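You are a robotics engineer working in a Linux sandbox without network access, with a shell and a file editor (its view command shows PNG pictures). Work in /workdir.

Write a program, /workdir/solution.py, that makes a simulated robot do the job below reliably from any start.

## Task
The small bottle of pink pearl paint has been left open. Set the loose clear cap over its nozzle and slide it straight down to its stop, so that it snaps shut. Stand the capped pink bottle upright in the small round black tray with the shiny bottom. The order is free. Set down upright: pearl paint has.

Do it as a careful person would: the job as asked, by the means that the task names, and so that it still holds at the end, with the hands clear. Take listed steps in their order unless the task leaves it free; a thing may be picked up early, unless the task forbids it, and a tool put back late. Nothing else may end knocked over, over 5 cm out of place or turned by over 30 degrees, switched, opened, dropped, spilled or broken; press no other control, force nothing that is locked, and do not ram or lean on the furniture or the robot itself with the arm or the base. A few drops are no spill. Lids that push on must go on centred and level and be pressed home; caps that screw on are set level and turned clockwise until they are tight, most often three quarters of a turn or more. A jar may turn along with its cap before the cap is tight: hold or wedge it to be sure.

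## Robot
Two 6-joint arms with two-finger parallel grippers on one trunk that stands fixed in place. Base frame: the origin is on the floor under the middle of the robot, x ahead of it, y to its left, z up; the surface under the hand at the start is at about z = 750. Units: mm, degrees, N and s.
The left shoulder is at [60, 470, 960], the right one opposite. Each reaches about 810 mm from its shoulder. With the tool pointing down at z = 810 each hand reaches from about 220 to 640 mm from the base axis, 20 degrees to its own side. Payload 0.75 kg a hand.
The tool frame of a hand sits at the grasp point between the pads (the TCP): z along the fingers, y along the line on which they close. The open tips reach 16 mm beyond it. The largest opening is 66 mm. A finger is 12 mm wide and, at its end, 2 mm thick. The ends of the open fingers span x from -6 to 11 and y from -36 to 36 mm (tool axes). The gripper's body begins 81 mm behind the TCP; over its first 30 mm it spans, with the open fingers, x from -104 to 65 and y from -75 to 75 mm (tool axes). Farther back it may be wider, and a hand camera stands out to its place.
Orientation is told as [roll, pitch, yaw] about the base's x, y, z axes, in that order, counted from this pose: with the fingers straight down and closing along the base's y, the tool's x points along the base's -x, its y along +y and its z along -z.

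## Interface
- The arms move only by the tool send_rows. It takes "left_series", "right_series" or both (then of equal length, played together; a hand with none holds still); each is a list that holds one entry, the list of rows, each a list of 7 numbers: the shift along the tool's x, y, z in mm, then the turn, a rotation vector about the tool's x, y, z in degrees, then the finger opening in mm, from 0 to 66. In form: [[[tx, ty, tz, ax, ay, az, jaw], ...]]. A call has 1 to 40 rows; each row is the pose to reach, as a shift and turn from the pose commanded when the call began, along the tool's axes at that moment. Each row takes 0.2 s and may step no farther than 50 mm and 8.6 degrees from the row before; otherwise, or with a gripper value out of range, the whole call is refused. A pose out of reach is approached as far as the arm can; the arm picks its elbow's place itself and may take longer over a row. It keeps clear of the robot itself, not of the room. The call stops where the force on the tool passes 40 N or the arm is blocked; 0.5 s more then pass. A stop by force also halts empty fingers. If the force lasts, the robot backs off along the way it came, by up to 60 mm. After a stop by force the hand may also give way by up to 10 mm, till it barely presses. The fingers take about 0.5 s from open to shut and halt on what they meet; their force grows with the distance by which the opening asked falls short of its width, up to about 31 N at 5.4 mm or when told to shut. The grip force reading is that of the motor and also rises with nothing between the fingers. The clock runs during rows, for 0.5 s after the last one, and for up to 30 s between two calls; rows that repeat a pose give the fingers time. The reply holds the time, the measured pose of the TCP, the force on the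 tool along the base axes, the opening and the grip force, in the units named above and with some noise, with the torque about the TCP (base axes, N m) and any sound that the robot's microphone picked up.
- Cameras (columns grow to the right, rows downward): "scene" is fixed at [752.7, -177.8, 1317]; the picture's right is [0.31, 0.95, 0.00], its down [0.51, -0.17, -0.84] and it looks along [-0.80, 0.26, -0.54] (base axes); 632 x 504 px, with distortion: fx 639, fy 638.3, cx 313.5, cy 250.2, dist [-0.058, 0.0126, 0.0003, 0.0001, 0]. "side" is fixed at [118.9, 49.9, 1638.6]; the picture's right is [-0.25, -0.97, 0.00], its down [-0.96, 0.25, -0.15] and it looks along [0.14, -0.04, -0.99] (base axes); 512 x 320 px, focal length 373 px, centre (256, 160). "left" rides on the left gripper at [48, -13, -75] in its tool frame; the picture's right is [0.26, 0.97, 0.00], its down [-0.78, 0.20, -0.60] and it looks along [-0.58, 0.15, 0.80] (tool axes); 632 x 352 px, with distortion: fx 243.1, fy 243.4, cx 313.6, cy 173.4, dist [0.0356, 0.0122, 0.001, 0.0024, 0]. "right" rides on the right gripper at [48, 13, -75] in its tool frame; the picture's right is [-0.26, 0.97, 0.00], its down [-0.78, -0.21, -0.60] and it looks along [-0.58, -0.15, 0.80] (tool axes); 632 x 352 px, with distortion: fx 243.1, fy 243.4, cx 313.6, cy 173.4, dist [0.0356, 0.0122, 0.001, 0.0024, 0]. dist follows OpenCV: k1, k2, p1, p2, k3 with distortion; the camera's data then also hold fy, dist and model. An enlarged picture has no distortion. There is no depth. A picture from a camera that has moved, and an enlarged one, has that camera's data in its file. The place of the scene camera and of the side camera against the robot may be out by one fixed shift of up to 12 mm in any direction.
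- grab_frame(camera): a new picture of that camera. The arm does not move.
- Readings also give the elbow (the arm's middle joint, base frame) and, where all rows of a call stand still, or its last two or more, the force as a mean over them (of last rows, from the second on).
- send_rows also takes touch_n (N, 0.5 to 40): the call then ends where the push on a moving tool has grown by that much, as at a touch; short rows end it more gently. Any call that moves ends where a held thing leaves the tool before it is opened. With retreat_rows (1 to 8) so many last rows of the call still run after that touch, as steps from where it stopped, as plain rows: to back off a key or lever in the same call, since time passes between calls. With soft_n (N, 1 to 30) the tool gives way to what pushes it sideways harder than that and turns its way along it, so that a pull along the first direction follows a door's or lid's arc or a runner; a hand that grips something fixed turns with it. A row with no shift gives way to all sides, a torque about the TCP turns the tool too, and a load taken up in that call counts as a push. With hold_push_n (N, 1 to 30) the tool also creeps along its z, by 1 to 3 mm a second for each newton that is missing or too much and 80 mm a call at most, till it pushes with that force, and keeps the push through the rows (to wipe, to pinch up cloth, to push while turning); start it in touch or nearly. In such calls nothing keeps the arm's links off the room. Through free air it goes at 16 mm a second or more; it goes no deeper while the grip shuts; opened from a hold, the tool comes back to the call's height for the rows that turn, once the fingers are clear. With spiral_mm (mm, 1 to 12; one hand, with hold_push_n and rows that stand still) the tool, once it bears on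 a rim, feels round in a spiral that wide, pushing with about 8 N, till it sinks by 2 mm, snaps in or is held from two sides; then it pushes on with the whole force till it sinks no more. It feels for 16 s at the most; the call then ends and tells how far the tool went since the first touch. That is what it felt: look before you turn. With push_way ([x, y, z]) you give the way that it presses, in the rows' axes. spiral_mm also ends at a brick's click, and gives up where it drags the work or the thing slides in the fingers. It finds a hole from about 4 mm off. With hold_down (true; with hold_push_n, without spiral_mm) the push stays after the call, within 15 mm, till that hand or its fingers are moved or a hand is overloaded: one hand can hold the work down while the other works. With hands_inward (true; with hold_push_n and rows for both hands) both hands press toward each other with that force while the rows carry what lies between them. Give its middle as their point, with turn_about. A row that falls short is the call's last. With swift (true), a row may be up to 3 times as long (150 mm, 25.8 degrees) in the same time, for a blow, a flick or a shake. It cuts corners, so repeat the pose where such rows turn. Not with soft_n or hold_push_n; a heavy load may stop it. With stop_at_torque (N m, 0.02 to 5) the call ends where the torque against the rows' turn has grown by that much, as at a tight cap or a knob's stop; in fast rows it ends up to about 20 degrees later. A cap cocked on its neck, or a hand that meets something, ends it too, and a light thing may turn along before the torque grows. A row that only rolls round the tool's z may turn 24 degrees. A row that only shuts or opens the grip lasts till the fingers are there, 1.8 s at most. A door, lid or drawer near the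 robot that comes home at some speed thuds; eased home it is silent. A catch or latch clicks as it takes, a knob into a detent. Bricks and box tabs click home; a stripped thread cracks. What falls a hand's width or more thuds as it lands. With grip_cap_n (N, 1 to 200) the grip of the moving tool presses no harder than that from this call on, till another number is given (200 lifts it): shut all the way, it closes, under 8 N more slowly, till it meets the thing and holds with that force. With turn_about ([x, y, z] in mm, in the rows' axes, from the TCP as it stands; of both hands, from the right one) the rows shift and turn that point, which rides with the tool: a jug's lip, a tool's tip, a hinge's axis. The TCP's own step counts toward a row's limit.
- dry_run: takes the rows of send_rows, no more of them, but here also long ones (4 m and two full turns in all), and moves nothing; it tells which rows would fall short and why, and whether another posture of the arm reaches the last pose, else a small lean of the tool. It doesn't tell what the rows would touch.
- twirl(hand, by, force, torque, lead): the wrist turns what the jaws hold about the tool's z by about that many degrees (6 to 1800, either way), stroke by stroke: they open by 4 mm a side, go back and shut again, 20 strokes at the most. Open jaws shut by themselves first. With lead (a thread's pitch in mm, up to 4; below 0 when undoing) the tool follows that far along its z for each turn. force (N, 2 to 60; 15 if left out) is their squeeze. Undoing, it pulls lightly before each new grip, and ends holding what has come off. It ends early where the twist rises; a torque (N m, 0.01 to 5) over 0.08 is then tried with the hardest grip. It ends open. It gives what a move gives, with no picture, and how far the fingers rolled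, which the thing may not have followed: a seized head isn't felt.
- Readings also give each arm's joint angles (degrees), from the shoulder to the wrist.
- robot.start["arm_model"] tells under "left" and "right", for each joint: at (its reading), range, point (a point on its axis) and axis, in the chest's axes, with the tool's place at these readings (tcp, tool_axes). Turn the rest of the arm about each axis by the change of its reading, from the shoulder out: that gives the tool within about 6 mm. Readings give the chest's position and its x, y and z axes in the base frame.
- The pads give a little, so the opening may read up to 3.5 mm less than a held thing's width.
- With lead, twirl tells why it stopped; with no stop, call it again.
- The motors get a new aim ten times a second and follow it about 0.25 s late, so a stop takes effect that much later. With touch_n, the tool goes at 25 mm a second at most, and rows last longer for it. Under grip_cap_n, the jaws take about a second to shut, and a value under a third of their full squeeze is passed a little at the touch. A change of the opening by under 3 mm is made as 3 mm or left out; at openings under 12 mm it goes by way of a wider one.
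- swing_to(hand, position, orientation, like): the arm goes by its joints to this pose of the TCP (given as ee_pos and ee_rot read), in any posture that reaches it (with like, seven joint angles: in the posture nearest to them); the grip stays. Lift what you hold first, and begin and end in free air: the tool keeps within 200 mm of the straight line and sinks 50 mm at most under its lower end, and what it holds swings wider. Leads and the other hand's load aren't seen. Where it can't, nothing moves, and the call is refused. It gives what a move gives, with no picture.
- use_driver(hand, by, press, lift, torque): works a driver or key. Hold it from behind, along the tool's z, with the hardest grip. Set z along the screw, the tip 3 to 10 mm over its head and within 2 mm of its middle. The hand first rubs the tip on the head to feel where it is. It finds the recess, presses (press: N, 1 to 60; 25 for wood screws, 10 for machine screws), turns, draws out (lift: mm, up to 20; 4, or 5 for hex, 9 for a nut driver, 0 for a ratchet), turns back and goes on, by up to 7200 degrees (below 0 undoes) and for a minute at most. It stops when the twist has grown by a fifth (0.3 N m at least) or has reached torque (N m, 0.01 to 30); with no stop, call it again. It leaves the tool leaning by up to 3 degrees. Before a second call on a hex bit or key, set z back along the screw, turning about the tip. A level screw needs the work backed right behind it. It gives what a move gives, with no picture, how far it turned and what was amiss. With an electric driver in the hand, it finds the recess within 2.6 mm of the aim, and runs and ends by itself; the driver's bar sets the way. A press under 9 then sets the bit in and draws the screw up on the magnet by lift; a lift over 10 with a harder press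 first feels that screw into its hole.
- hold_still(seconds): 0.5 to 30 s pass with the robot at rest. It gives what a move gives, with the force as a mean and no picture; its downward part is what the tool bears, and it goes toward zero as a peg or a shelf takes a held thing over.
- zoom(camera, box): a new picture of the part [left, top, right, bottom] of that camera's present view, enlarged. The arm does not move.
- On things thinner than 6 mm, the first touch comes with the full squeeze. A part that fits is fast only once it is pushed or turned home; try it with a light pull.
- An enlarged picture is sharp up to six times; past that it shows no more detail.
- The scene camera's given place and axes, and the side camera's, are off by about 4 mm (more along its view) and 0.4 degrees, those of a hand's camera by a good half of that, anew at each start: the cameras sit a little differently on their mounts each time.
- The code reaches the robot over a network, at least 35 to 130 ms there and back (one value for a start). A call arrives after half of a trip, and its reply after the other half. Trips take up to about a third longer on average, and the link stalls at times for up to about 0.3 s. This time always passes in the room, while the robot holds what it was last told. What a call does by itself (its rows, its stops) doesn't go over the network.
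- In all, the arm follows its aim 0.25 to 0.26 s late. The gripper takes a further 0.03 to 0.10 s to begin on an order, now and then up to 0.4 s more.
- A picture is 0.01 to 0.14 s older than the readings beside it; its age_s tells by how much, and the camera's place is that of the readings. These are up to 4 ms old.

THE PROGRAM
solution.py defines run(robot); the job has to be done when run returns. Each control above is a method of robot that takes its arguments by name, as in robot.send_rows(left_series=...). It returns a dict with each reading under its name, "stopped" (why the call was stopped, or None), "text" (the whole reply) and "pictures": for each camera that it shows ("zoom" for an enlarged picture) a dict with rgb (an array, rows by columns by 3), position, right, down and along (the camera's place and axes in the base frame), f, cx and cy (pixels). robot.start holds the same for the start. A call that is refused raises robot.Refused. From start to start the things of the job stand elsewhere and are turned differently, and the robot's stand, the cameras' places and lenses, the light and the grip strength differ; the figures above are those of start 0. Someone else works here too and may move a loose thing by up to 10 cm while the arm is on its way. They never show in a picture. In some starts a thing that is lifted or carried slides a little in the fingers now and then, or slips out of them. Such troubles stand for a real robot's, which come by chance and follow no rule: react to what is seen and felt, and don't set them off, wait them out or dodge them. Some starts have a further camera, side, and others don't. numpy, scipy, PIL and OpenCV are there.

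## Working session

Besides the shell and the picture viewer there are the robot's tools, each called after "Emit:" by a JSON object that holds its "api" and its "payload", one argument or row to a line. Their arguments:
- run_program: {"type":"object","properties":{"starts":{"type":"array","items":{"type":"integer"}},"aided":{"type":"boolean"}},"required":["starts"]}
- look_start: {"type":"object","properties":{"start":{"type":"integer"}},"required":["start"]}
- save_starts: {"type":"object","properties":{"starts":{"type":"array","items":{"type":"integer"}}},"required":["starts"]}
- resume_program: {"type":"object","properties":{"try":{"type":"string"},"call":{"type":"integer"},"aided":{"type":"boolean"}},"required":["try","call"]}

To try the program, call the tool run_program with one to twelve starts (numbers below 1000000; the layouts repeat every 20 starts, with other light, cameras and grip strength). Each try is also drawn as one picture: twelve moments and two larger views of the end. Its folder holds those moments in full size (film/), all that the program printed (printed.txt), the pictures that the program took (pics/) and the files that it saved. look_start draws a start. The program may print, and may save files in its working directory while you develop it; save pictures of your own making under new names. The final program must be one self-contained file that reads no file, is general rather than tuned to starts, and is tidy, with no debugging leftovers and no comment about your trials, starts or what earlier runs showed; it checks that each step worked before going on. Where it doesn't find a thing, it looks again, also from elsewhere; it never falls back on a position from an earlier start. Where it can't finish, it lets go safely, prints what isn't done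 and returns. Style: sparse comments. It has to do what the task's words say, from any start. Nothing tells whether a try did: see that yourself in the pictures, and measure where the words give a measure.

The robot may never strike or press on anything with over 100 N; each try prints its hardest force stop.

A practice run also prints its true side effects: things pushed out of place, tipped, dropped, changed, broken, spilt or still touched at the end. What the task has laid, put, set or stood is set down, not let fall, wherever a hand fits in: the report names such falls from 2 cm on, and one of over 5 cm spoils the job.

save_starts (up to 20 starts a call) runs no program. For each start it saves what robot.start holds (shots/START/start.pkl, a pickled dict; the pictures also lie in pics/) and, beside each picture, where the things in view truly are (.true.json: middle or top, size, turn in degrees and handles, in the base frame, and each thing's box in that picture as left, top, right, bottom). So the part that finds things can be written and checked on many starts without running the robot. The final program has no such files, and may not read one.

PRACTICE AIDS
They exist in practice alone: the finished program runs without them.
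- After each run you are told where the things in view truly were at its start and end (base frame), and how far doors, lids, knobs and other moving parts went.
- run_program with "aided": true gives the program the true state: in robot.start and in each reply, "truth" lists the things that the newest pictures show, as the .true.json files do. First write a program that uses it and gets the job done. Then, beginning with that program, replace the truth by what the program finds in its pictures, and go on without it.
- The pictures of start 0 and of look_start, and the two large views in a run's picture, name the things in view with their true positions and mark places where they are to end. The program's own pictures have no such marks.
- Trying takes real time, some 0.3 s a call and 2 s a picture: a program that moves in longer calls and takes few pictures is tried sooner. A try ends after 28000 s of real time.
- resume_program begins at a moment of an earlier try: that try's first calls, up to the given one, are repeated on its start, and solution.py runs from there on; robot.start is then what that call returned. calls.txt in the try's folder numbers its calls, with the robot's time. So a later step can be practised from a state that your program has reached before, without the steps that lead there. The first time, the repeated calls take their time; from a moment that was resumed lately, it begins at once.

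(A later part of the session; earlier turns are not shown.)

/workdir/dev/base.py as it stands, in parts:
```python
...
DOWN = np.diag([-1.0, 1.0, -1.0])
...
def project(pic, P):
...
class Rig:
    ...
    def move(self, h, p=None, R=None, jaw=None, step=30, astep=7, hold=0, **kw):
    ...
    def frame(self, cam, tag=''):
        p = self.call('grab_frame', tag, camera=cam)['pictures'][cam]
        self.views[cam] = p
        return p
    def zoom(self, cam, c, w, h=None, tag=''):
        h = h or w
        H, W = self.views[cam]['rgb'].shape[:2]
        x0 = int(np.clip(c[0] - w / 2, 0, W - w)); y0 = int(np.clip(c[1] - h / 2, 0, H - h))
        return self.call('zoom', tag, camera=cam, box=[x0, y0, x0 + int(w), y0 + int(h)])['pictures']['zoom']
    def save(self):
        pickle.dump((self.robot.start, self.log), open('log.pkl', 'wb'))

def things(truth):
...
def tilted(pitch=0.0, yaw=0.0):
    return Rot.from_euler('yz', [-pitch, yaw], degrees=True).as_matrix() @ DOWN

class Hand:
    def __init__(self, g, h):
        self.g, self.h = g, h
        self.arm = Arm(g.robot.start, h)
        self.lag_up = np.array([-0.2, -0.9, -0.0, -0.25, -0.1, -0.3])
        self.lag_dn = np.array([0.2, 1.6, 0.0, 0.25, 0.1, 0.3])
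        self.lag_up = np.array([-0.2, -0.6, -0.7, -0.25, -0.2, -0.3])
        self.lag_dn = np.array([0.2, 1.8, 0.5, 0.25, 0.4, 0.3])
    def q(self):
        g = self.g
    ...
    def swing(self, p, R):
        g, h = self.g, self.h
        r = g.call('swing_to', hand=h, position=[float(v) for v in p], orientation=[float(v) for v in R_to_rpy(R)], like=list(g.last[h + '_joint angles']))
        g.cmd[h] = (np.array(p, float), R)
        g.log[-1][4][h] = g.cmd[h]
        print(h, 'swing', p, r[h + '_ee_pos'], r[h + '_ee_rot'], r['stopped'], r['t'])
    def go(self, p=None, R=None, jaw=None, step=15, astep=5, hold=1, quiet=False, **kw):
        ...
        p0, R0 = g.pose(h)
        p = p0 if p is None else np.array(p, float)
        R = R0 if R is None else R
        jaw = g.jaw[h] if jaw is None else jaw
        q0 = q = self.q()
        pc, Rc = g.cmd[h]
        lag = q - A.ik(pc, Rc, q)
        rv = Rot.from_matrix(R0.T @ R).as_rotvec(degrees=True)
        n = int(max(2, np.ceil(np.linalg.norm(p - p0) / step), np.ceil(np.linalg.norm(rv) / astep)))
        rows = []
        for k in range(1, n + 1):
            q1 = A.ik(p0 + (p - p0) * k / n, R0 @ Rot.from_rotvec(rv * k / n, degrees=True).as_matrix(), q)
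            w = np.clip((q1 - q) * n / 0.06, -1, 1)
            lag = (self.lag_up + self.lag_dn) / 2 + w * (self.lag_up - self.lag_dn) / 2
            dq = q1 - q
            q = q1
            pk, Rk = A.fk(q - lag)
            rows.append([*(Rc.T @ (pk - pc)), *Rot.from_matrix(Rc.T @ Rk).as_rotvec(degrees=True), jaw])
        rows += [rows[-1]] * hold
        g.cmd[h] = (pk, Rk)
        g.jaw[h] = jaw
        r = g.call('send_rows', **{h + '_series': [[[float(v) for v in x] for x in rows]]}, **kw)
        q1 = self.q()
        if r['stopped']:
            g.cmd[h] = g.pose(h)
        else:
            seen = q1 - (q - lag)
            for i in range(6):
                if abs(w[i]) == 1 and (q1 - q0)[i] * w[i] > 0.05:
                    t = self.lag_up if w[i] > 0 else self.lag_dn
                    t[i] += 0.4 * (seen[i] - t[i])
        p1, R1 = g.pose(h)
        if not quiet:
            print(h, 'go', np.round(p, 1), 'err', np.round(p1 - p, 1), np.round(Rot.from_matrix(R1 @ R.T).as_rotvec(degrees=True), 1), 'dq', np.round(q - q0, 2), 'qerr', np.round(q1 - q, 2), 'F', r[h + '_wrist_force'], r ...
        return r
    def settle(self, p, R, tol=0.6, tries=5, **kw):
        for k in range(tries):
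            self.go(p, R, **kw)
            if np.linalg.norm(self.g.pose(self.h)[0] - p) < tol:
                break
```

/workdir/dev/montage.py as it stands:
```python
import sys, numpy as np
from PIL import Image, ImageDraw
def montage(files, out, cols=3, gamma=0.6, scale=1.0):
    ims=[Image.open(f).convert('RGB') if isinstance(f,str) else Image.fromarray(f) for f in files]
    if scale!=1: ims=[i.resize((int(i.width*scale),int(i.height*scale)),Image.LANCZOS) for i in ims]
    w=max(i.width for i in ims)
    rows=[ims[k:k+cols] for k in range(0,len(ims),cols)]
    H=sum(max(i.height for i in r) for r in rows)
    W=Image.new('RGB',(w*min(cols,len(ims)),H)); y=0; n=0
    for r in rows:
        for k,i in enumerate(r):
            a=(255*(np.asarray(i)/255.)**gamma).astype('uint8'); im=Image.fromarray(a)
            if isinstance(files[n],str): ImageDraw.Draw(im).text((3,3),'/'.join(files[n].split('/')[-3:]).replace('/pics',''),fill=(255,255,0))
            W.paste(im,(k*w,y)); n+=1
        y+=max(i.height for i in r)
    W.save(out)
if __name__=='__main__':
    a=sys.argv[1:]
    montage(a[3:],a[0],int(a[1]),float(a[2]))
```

View /workdir/pics/m.png

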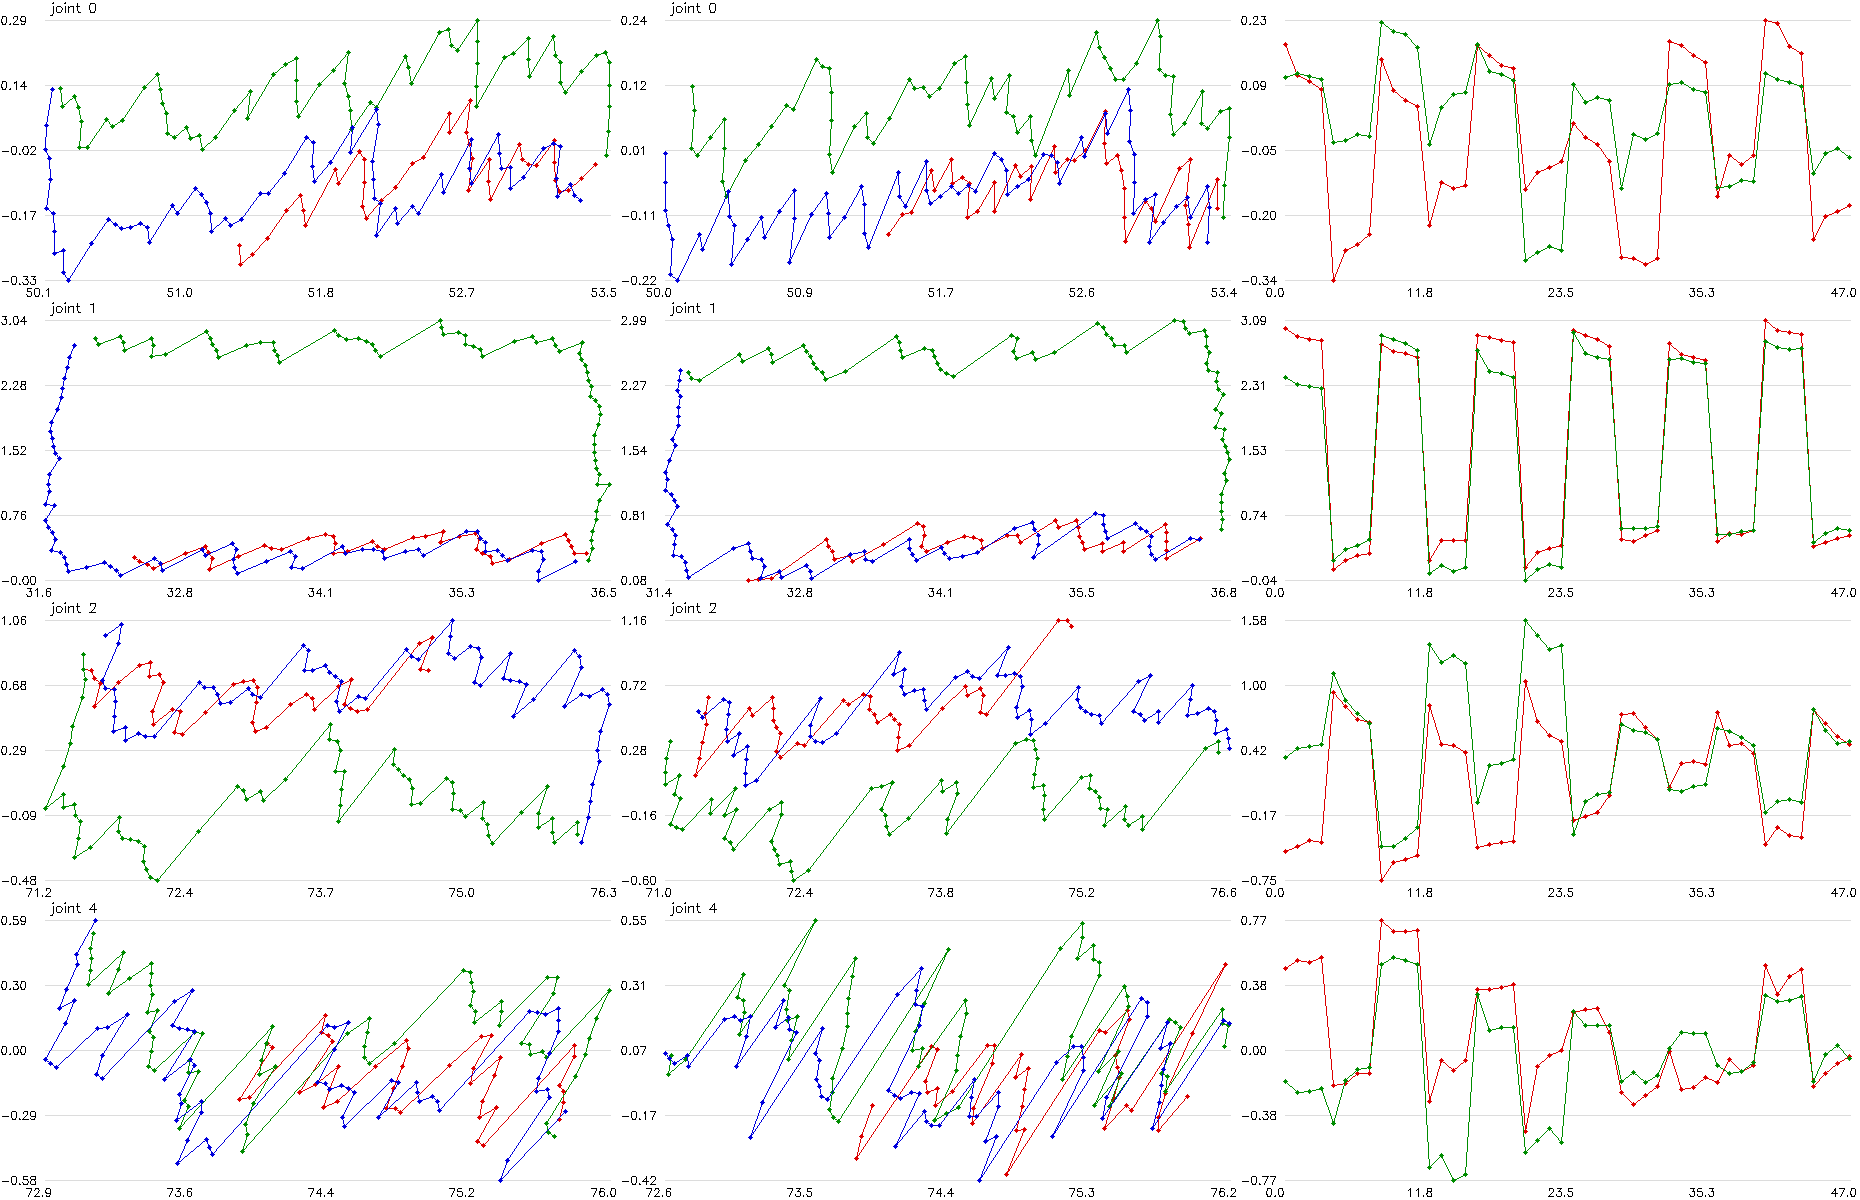

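```bash
cd /workdir && python3 - <<'E'
s=open('dev/base.py').read()
s=s.replace("""        self.lag_up = np.array([-0.2, -0.9, -0.0, -0.25, -0.1, -0.3])
        self.lag_dn = np.array([0.2, 1.6, 0.0, 0.25, 0.1, 0.3])
        self.lag_up = np.array([-0.2, -0.6, -0.7, -0.25, -0.2, -0.3])
        self.lag_dn = np.array([0.2, 1.8, 0.5, 0.25, 0.4, 0.3])
""","""        self.lag_up = np.array([-0.12, 0.35, -0.1, -0.1, -0.1, -0.2])
        self.lag_dn = np.array([0.12, 2.6, 0.6, 0.1, 0.1, 0.2])
""")
s=s.replace("""            lag = (self.lag_up + self.lag_dn) / 2 + w * (self.lag_up - self.lag_dn) / 2
            dq = q1 - q
""","""            want = (self.lag_up + self.lag_dn) / 2 + w * (self.lag_up - self.lag_dn) / 2
            lag = lag + (want - lag) * (0.75 if k == 1 else 1)
""").replace("n = int(max(2,","n = int(max(3,").replace("t[i] += 0.4 *","t[i] += 0.25 *")
open('dev/base.py','w').write(s)
E
cat > dev/ex5.py <<'E'
def run(robot):
    np.set_printoptions(suppress=True, linewidth=200)
    g = Rig(robot)
    T = things(robot.start['truth'])
    L, Rr = Hand(g, 'left'), Hand(g, 'right')
    L.swing([300, 300, 1000], DOWN)
    Rr.swing([350, -200, 950], DOWN)
    E = Rot.from_rotvec([-0.33, 1.57, 2.27], degrees=True).as_matrix()
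    V = E.T @ DOWN
    c, b = T['cap'], T['bottle']
    off = np.array([-2.8, 2.2, 0])
    S = tilted(50, -75)
    L.go([330, 120, 900], S, astep=7)
    L.settle([b[0] - 5, b[1] + 25, 860], S, tol=2)
    L.settle([b[0] - 5, b[1] + 22, 800], S, tol=2)
    p = g.frame('left', 'side')
    g.zoom('left', project(p, b), 300, 250, 'bottle')
    g.zoom('left', project(p, b + [0, 0, 28]), 190, 105, 'nozzle')
    g.zoom('left', project(p, c), 105, 60, 'cap')
    L.settle([b[0] - 15, b[1] + 50, 830], S, tol=2)
    Rr.settle(np.r_[c[:2], 810] + off, V, jaw=30)
    p = g.frame('right')
    g.zoom('right', (316, 135), 160, 90)
    Rr.settle(np.r_[c[:2], 771] + off, V, step=5)
    p = g.frame('right')
    g.zoom('right', (316, 135), 160, 90)
    p = g.frame('left')
    g.zoom('left', project(p, c), 105, 60, 'cap')
    g.save()
E
cat dev/base.py dev/ex5.py > solution.py
```

```text
(no output)
```

Emit:
{"api": "run_program", "payload": {
  "starts": [17],
  "aided": true
}}

```text
start 17: the program ran to its end; ended at 25 s after 23 calls; force stops 0; side effects: none; picture: runs/007_start17/film.png
truly, at the start (base frame, mm): pearl paint bottle middle [341.0, -43.0, 791.0], turned -166.0 degrees; paint tray top [314.0, 105.0, 752.0], turned 125.0 degrees; pearl paint cap middle [370.0, -120.0, 760.0], turned -90.0 degrees; paint tray middle [314.0, 105.0, 756.0], turned 125.0 degrees; pearl paint cap middle [410.0, 250.0, 826.0], turned -90.0 degrees; chiffon rosette middle [467.0, -220.0, 755.0]; chiffon rosette middle [458.0, -281.0, 755.0]; pearl paint bottle middle [410.0, 250.0, 791.0], turned -90.0 degrees; sealed kraft envelope middle [609.0, -61.0, 750.0], turned -92.0 degrees; sunflower card middle [608.0, -49.0, 751.0], turned -92.0 degrees; glitter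 glue cap middle [675.0, -255.0, 826.0], turned -102.0 degrees; old card front middle [555.0, -365.0, 750.0], turned -94.0 degrees; paper pad middle [514.0, 296.0, 752.0], turned -109.0 degrees; left trim rosette middle [611.0, 99.0, 760.0]
truly, at the end (base frame, mm): pearl paint bottle middle [341.0, -43.0, 791.0], turned -166.0 degrees; paint tray top [314.0, 105.0, 752.0], turned 125.0 degrees; pearl paint cap middle [370.0, -120.0, 760.0], turned -90.0 degrees; paint tray middle [314.0, 105.0, 756.0], turned 125.0 degrees; chiffon rosette middle [467.0, -220.0, 755.0]; chiffon rosette middle [458.0, -281.0, 755.0]; sealed kraft envelope middle [609.0, -61.0, 750.0], turned -92.0 degrees; sunflower card middle [608.0, -49.0, 751.0], turned -92.0 degrees; pearl paint cap middle [410.0, 250.0, 826.0], turned -90.0 degrees; pearl paint bottle middle [410.0, 250.0, 791.0], turned -90.0 degrees; coloured pencil middle [628.0, -271.0, 753.0], turned -168.0 degrees; old card front middle [555.0, -365.0, 750.0], turned -94.0 degrees; glitter glue bottle middle [675.0, -255.0, 791.0], turned -102.0 degrees; glitter glue cap middle [675.0, -255.0, 826.0], turned -102.0 degrees; strawberry card topper middle [726.0, -134.0, 750.0], turned -100.0 degrees; paper pad middle [514.0, 296.0, 752.0], turned -109.0 degrees
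truly, parts that move: punch lever turns from 0 (shut) to 20 (open) degrees: -0 at the start, -0 to -0 on the way, -0 at the end; front flap turns from 0 (shut) to 175 (open) degrees: -0 at the start, -0 to -0 on the way, -0 at the end
left swing [300, 300, 1000] [300.5, 297.8, 992.4] [1.0, 1.5, -0.1] None 1.8
right swing [350, -200, 950] [349.3, -199.0, 950.7] [0.0, 0.1, -0.1] None 2.9
left go [330. 120. 900.] err [-0.6  1.2  0.2] [ 0.1 -0.4  0. ] dq [   5.75   17.47   15.34   93.65  -52.36 -152.76] qerr [ 0.08 -0.3   0.39  0.62 -0.33 -0.87] F [-12.2, 7.4, 3.2] 66.0 None
left go [336. -18. 860.] err [-0.1  2.  -1.4] [ 0.  -0.2 -0.1] dq [ 13.86  20.68 -24.46   1.57  -9.78   9.08] qerr [-0.12 -0.06  0.49  1.54  0.07 -1.86] F [-6.8, 12.9, 4.2] 66.0 None
left go [336. -18. 860.] err [ 0.3  0.3 -0.9] [-0.1  0.2  0.4] dq [ 0.12  0.06 -0.49 -1.54 -0.07  1.86] qerr [ 0.    0.08  0.08  0.78 -0.11 -0.34] F [-7.9, 11.6, 4.2] 66.0 None
left go [336. -21. 800.] err [ 0.6  1.3 -0.4] [0.2 0.1 0.1] dq [  0.23   8.51  -0.77  25.3    2.6  -26.61] qerr [-0.11 -0.07  0.11 -0.38 -0.12  0.34] F [-6.5, 12.0, 7.6] 66.0 None
left go [326.   7. 830.] err [-0.4 -0.4  0.7] [-0.1  0.2  0.4] dq [-1.02 -7.74  7.46 -2.26  0.6   1.51] qerr [ 0.15 -0.1   0.08  0.79 -0.14 -0.26] F [7.2, -14.0, -10.8] 66.0 None
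right go [ 367.2 -117.8  810. ] err [-0.7 -0.2  0.8] [ 0.1 -0.  -0.2] dq [  6.32  22.93  -7.72  -1.28 -16.82   9.09] qerr [ 0.03 -0.25  0.28  0.06 -0.16  0.22] F [-10.0, -13.0, 4.1] 30.0 None
right go [ 367.2 -117.8  810. ] err [ 0.3  0.  -0.1] [-0.3  0.1  0.1] dq [-0.03  0.25 -0.28 -0.06  0.16 -0.22] qerr [ 0.02  0.17 -0.3  -0.13  0.37  0.02] F [-9.6, -11.3, 2.1] 30.0 None
right go [ 367.2 -117.8  771. ] err [-0.8 -1.1  0.1] [-0.3  0.2 -0.3] dq [-0.02  4.26  1.05  0.04 -5.55  0.12] qerr [ 0.   -0.05  0.08 -0.05  0.29  0.36] F [0.4, 1.1, 5.1] 30.0 None
right go [ 367.2 -117.8  771. ] err [0.2 0.4 0.5] [ 0.  -0.  -0.1] dq [-0.    0.05 -0.08  0.05 -0.29 -0.36] qerr [ 0.02 -0.02 -0.08 -0.01  0.05  0.15] F [-11.4, -13.6, 3.8] 30.0 None
right go [ 367.2 -117.8  771. ] err [0.2 0.5 0.5] [ 0. -0. -0.] dq [-0.02  0.02  0.08  0.01 -0.05 -0.15] qerr [ 0.02 -0.01 -0.1  -0.01  0.06  0.05] F [0.7, 0.6, 0.6] 30.0 None
right go [ 367.2 -117.8  771. ] err [-0.1  0.   0.5] [-0.2  0.1 -0. ] dq [-0.02  0.01  0.1   0.01 -0.06 -0.05] qerr [ 0.03  0.01 -0.15 -0.06  0.31  0.09] F [-3.2, -2.4, -0.7] 30.0 None
```

```bash
cd /workdir && python3 dev/montage.py pics/m.png 3 0.6 $(ls runs/007_start17/pics/*.png | grep -v 000_); tail -5 runs/007_start17/calls.txt
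```

```text
19 24.6 s send_rows
20 24.6 s grab_frame
21 24.7 s zoom
22 24.7 s grab_frame
23 24.8 s zoom
```

View /workdir/pics/m.png

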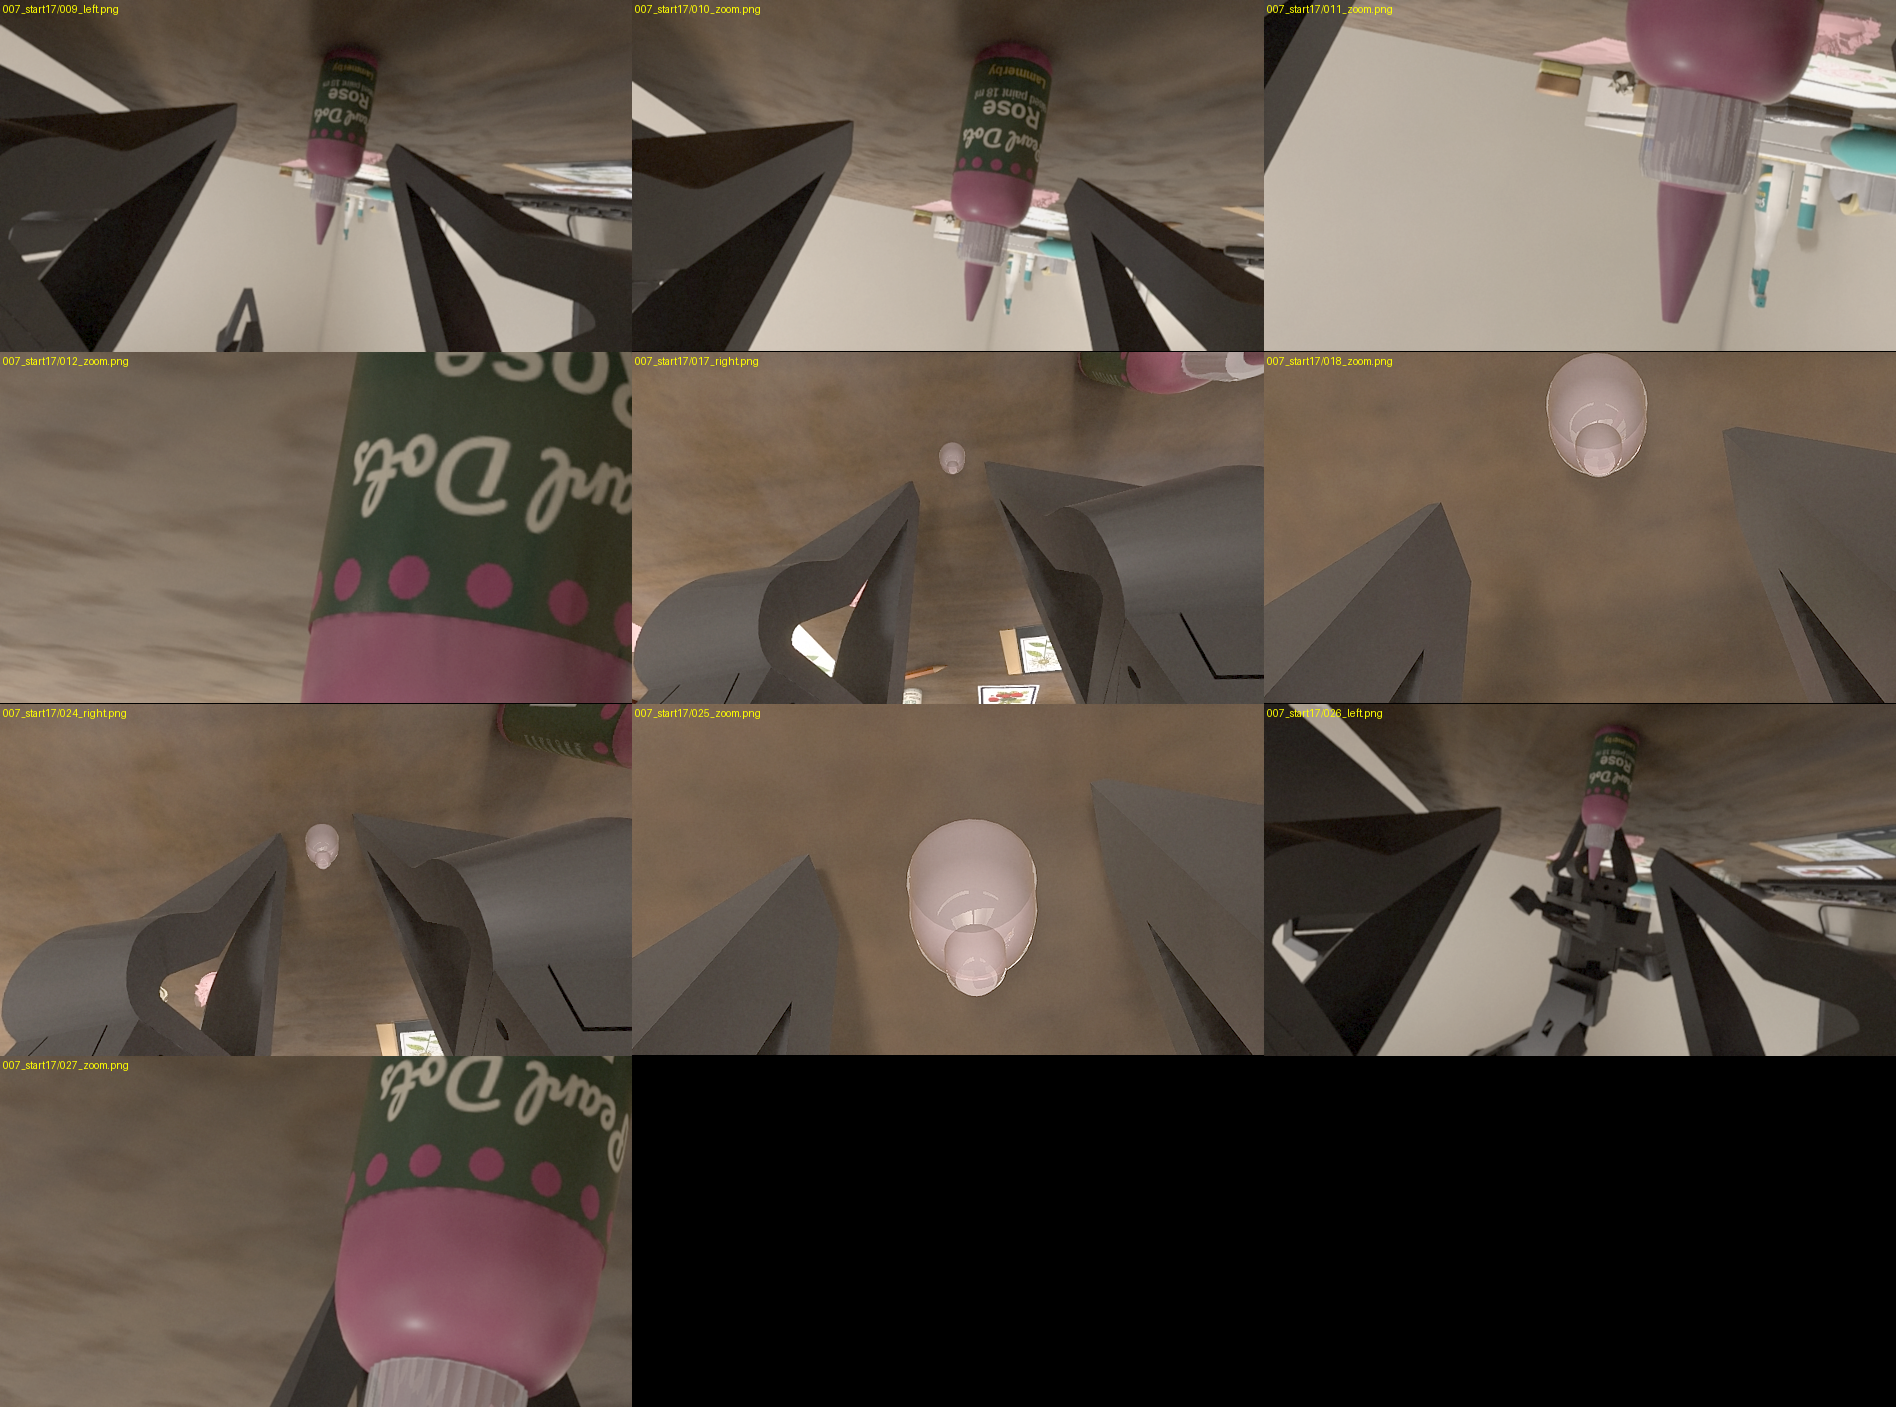

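```bash
cd /workdir && cat > dev/ex6.py <<'E'
def run(robot):
    np.set_printoptions(suppress=True, linewidth=200)
    g = Rig(robot)
    T = things(robot.start['truth'])
    L, Rr = Hand(g, 'left'), Hand(g, 'right')
    L.swing([300, 300, 1000], DOWN)
    Rr.swing([350, -200, 950], DOWN)
    E = Rot.from_rotvec([-0.33, 1.57, 2.27], degrees=True).as_matrix()
    V = E.T @ DOWN
    c, b = T['cap'], T['bottle']
    off = np.array([-2.8, 2.2, 0])
    S = tilted(50, -20)
    Rr.settle(np.r_[c[:2], 810] + off, V, jaw=30, quiet=True)
    Rr.settle(np.r_[c[:2], 770] + off, V, step=5, quiet=True)
    r = g.move('right', jaw=0, hold=3, grip_cap_n=200)
    print(r['text'])
    g.frame('right')
    g.zoom('right', (316, 135), 105, 58)
    Rr.go(np.r_[c[:2], 880] + off, V)
    g.zoom('right', (316, 135), 105, 58)
    S = tilted(45, -75)
    L.go([330, 140, 900], S, astep=7, quiet=True)
    L.settle([b[0] - 15, b[1] + 70, 830], S, tol=2, quiet=True)
    off = np.array([-2.3, 2.6, 0])
    Rr.settle(np.r_[b[:2], 860] + off, V)
    def look():
        g.zoom('right', (316, 125), 160, 90)
        p = g.frame('left')
        g.zoom('left', project(p, b + [0, 0, 40]), 130, 72)
        print([(t['name'], t['centre'], t['tilt']) for t in g.truth if 'pearl' in t['name'] and t['centre'][1] < 150])
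    look()
    for z in (845, 838, 832, 826, 820):
        r = Rr.go(np.r_[b[:2], z] + off, V, step=2)
        print(r['text'].split('\n')[18:])
        look()
    g.save()
E
cat dev/base.py dev/ex6.py > solution.py
```

```text
(no output)
```

Emit:
{"api": "run_program", "payload": {
  "starts": [17],
  "aided": true
}}

```text
start 17: the program ran to its end; ended at 37 s after 40 calls; force stops 0; side effects: paint pink/cap is still touched; picture: runs/008_start17/film.png
truly, at the start (base frame, mm): pearl paint bottle middle [341.0, -43.0, 791.0], turned -166.0 degrees; paint tray top [314.0, 105.0, 752.0], turned 125.0 degrees; pearl paint cap middle [370.0, -120.0, 760.0], turned -90.0 degrees; paint tray middle [314.0, 105.0, 756.0], turned 125.0 degrees; pearl paint cap middle [410.0, 250.0, 826.0], turned -90.0 degrees; chiffon rosette middle [467.0, -220.0, 755.0]; chiffon rosette middle [458.0, -281.0, 755.0]; pearl paint bottle middle [410.0, 250.0, 791.0], turned -90.0 degrees; sealed kraft envelope middle [609.0, -61.0, 750.0], turned -92.0 degrees; sunflower card middle [608.0, -49.0, 751.0], turned -92.0 degrees; glitter glue cap middle [675.0, -255.0, 826.0], turned -102.0 degrees; old card front middle [555.0, -365.0, 750.0], turned -94.0 degrees; paper pad middle [514.0, 296.0, 752.0], turned -109.0 degrees; left trim rosette middle [611.0, 99.0, 760.0]
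truly, at the end (base frame, mm): pearl paint bottle middle [344.0, -40.0, 792.0], turned -167.0 degrees; paint tray top [314.0, 105.0, 752.0], turned 125.0 degrees; pearl paint cap middle [345.0, -39.0, 826.0], turned -90.0 degrees; paint tray middle [314.0, 105.0, 756.0], turned 125.0 degrees; chiffon rosette middle [467.0, -220.0, 755.0]; pearl paint cap middle [410.0, 250.0, 826.0], turned -90.0 degrees; pearl paint bottle middle [410.0, 250.0, 791.0], turned -90.0 degrees; sunflower card middle [608.0, -49.0, 751.0], turned -92.0 degrees; chiffon rosette middle [458.0, -281.0, 755.0]; sealed kraft envelope middle [609.0, -61.0, 750.0], turned -92.0 degrees; paper pad middle [514.0, 296.0, 752.0], turned -109.0 degrees; coloured pencil middle [628.0, -271.0, 753.0], turned -168.0 degrees; card kit pack middle [562.0, 321.0, 756.0], turned -109.0 degrees; glitter glue cap middle [675.0, -255.0, 826.0], turned -102.0 degrees; old card front middle [555.0, -365.0, 750.0], turned -94.0 degrees; glitter glue bottle middle [675.0, -255.0, 791.0], turned -102.0 degrees
truly, parts that move: punch lever turns from 0 (shut) to 20 (open) degrees: -0 at the start, -0 to -0 on the way, -0 at the end; front flap turns from 0 (shut) to 175 (open) degrees: -0 at the start, -0 to -0 on the way, -0 at the end
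3.26   8.14] qerr [-0.14 -0.28  0.47 -0.   -0.47 -0.01] F [-10.8, -18.9, 1.0] 12.0 None
right go [338.7 -40.4 860. ] err [ 0.4 -0.2 -0.6] [-0.1  0.1  0.1] dq [ 0.14  0.28 -0.47  0.    0.47  0.01] qerr [-0.06  0.11 -0.08  0.03  0.05 -0.14] F [-10.2, -18.2, 0.2] 12.0 None
right go [338.7 -40.4 860. ] err [-0.1  0.1 -0.4] [-0.1  0.1  0.1] dq [ 0.06 -0.11  0.08 -0.03 -0.05  0.14] qerr [ 0.01  0.09 -0.09  0.03  0.08 -0.08] F [8.2, 11.0, -3.7] 12.0 None
[('pearl paint bottle', [341.0, -43.0, 791.0], 0), ('pearl paint cap', [341.0, -43.0, 851.0], 0)]
right go [338.7 -40.4 845. ] err [ 0.4 -0.3 -0.4] [-0.3  0.1  0.1] dq [-0.01  1.07  1.06 -0.05 -2.21  0.13] qerr [-0.03  0.2  -0.28 -0.08  0.34 -0.07] F [1.0, 2.4, 4.7] 12.0 None
['chest position: [0.0, -0.1, 959.9]', 'chest axes: [[1.0, 0.0, 0.0], [0.0, 1.0, 0.0], [0.0, 0.0, 1.0]]']
[('pearl paint bottle', [341.0, -43.0, 791.0], 0), ('pearl paint cap', [342.0, -44.0, 835.0], 0)]
right go [338.7 -40.4 838. ] err [-0.3 -0.8 -2.1] [-0.2 -0.   0.1] dq [ 0.03  0.38  0.68  0.07 -1.31  0.09] qerr [ 0.02  0.1   0.26 -0.13 -0.24  0.01] F [5.0, 6.1, 6.8] 12.0 None
['chest position: [0.0, -0.1, 959.9]', 'chest axes: [[1.0, 0.0, 0.0], [0.0, 1.0, 0.0], [0.0, 0.0, 1.0]]']
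[('pearl paint bottle', [342.0, -45.0, 791.0], 0), ('pearl paint cap', [341.0, -44.0, 827.0], 0)]
right go [338.7 -40.4 832. ] err [0.8 0.1 3.7] [ 0.2 -0.2  0.1] dq [-0.02  0.41  0.05  0.12 -0.58  0.01] qerr [-0.04 -0.43  0.03 -0.09  0.07 -0.08] F [3.8, 3.5, 11.5] 12.0 None
['chest position: [-0.1, -0.1, 959.9]', 'chest axes: [[1.0, 0.0, 0.0001], [0.0, 1.0, 0.0], [-0.0001, 0.0, 1.0]]']
[('pearl paint bottle', [342.0, -43.0, 791.0], 0), ('pearl paint cap', [342.0, -43.0, 826.0], 0)]
right go [338.7 -40.4 826. ] err [1.3 1.1 9. ] [ 0.5 -0.5  0.1] dq [ 0.04  0.95  0.25  0.08 -0.88  0.1 ] qerr [-0.02 -0.92 -0.16 -0.11  0.4  -0.07] F [4.5, 4.6, 16.6] 12.0 None
['chest position: [-0.2, -0.2, 959.9]', 'chest axes: [[1.0, 0.0, 0.0002], [0.0, 1.0, 0.0001], [-0.0002, -0.0001, 1.0]]']
[('pearl paint bottle', [343.0, -42.0, 791.0], 1), ('pearl paint cap', [343.0, -42.0, 826.0], 0)]
right go [338.7 -40.4 820. ] err [ 3.1  4.  14.9] [ 1.4 -1.1  0.1] dq [ 0.02  1.46  0.42  0.1  -1.19  0.09] qerr [ 0.01 -1.5  -0.29 -0.19  0.02 -0.04] F [0.9, 1.0, 18.8] 12.0 None
['chest position: [-0.2, -0.1, 959.9]', 'chest axes: [[1.0, 0.0, 0.0003], [0.0, 1.0, 0.0001], [-0.0003, -0.0001, 1.0]]']
[('pearl paint bottle', [344.0, -40.0, 792.0], 3), ('pearl paint cap', [345.0, -39.0, 826.0], 2)]
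```

```bash
cd /workdir && python3 dev/montage.py pics/m.png 4 0.6 $(ls runs/008_start17/pics/*zoom.png); cat runs/008_start17/printed.txt | head -40 | cut -c1-200; grep -a -c . runs/008_start17/calls.txt
```

```text
left swing [300, 300, 1000] [300.5, 298.1, 992.3] [1.1, 1.5, -0.1] None 1.8
right swing [350, -200, 950] [349.1, -199.1, 950.4] [0.0, 0.1, -0.1] None 2.9
right cmd [ 367.8 -116.8  772.3] [ 0.7 -1.7 -2.2] got [367.4, -117.8, 770.0] [0.4, -1.7, -2.4] F [3.8, 5.2, 7.9] jaw 12.0 28.9 None []
t: 12.7
left_ee_pos: [299.5, 299.6, 991.9]
left_ee_rot: [1.0, 1.5, 0.0]
left_wrist_force: [7.3, -6.1, 0.9]
left_mean force: [7.52, -5.99, 0.5]
left_ft_torque: [0.07, 0.19, 0.0]
left_opening: 66.0
left_finger_force: 0.1
left_joint angles: [35.4, -9.4, 0.0, 113.7, 0.0, 77.5, 35.4]
left_elbow: [68.0, 463.9, 1266.2]
right_ee_pos: [367.4, -117.8, 770.0]
right_ee_rot: [0.4, -1.7, -2.4]
right_wrist_force: [3.8, 5.2, 7.9]
right_mean force: [3.95, 4.47, 7.56]
right_ft_torque: [-0.42, 0.17, 0.03]
right_opening: 12.0
right_finger_force: 28.9
right_joint angles: [49.3, 37.8, 0.0, 91.7, -1.3, 49.2, 52.5]
right_elbow: [211.0, -295.0, 1160.2]
right joints allow a turn about the tool's z of: [120.0, -220.0]
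chest position: [-0.1, -0.1, 959.9]
chest axes: [[1.0, 0.0, 0.0001], [0.0, 1.0, 0.0], [-0.0001, 0.0, 1.0]]
right go [ 367.2 -117.8  880. ] err [-1.2  0.  -0.1] [-0.2  0.2 -0. ] dq [ -0.02 -11.02  -4.62   0.32  15.75  -0.6 ] qerr [0.1  0.01 0.   0.03 0.22 0.11] F [-1.5, -0.9, -9.9] 12.0 None
right go [338.7 -40.4 860. ] err [ 0.8 -1.   0.2] [ 0.2 -0.1 -0.1] dq [  8.04  10.19 -13.04  -0.2    3.26   8.14] qerr [-0.14 -0.28  0.47 -0.   -0.47 -0.01] F [-10.8, -18.9, 1.0] 12.0 None
right go [338.7 -40.4 860. ] err [ 0.4 -0.2 -0.6] [-0.1  0.1  0.1] dq [ 0.14  0.28 -0.47  0.    0.47  0.01] qerr [-0.06  0.11 -0.08  0.03  0.05 -0.14] F [-10.2, -18.2, 0.2] 12.0 None
right go [338.7 -40.4 860. ] err [-0.1  0.1 -0.4] [-0.1  0.1  0.1] dq [ 0.06 -0.11  0.08 -0.03 -0.05  0.14] qerr [ 0.01  0.09 -0.09  0.03  0.08 -0.08] F [8.2, 11.0, -3.7] 12.0 None
[('pearl paint bottle', [341.0, -43.0, 791.0], 0), ('pearl paint cap', [341.0, -43.0, 851.0], 0)]
right go [338.7 -40.4 845. ] err [ 0.4 -0.3 -0.4] [-0.3  0.1  0.1] dq [-0.01  1.07  1.06 -0.05 -2.21  0.13] qerr [-0.03  0.2  -0.28 -0.08  0.34 -0.07] F [1.0, 2.4, 4.7] 12.0 None
['chest position: [0.0, -0.1, 959.9]', 'chest axes: [[1.0, 0.0, 0.0], [0.0, 1.0, 0.0], [0.0, 0.0, 1.0]]']
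[('pearl paint bottle', [341.0, -43.0, 791.0], 0), ('pearl paint cap', [342.0, -44.0, 835.0], 0)]
right go [338.7 -40.4 838. ] err [-0.3 -0.8 -2.1] [-0.2 -0.   0.1] dq [ 0.03  0.38  0.68  0.07 -1.31  0.09] qerr [ 0.02  0.1   0.26 -0.13 -0.24  0.01] F [5.0, 6.1, 6.8] 12.0 None
['chest position: [0.0, -0.1, 959.9]', 'chest axes: [[1.0, 0.0, 0.0], [0.0, 1.0, 0.0], [0.0, 0.0, 1.0]]']
[('pearl paint bottle', [342.0, -45.0, 791.0], 0), ('pearl paint cap', [341.0, -44.0, 827.0], 0)]
right go [338.7 -40.4 832. ] err [0.8 0.1 3.7] [ 0.2 -0.2  0.1] dq [-0.02  0.41  0.05  0.12 -0.58  0.01] qerr [-0.04 -0.43  0.03 -0.09  0.07 -0.08] F [3.8, 3.5, 11.5] 12.0 None
['chest position: [-0.1, -0.1, 959.9]', 'chest axes: [[1.0, 0.0, 0.0001], [0.0, 1.0, 0.0], [-0.0001, 0.0, 1.0]]']
[('pearl paint bottle', [342.0, -43.0, 791.0], 0), ('pearl paint cap', [342.0, -43.0, 826.0], 0)]
right go [338.7 -40.4 826. ] err [1.3 1.1 9. ] [ 0.5 -0.5  0.1] dq [ 0.04  0.95  0.25  0.08 -0.88  0.1 ] qerr [-0.02 -0.92 -0.16 -0.11  0.4  -0.07] F [4.5, 4.6, 16.6] 12.0 None
40
```

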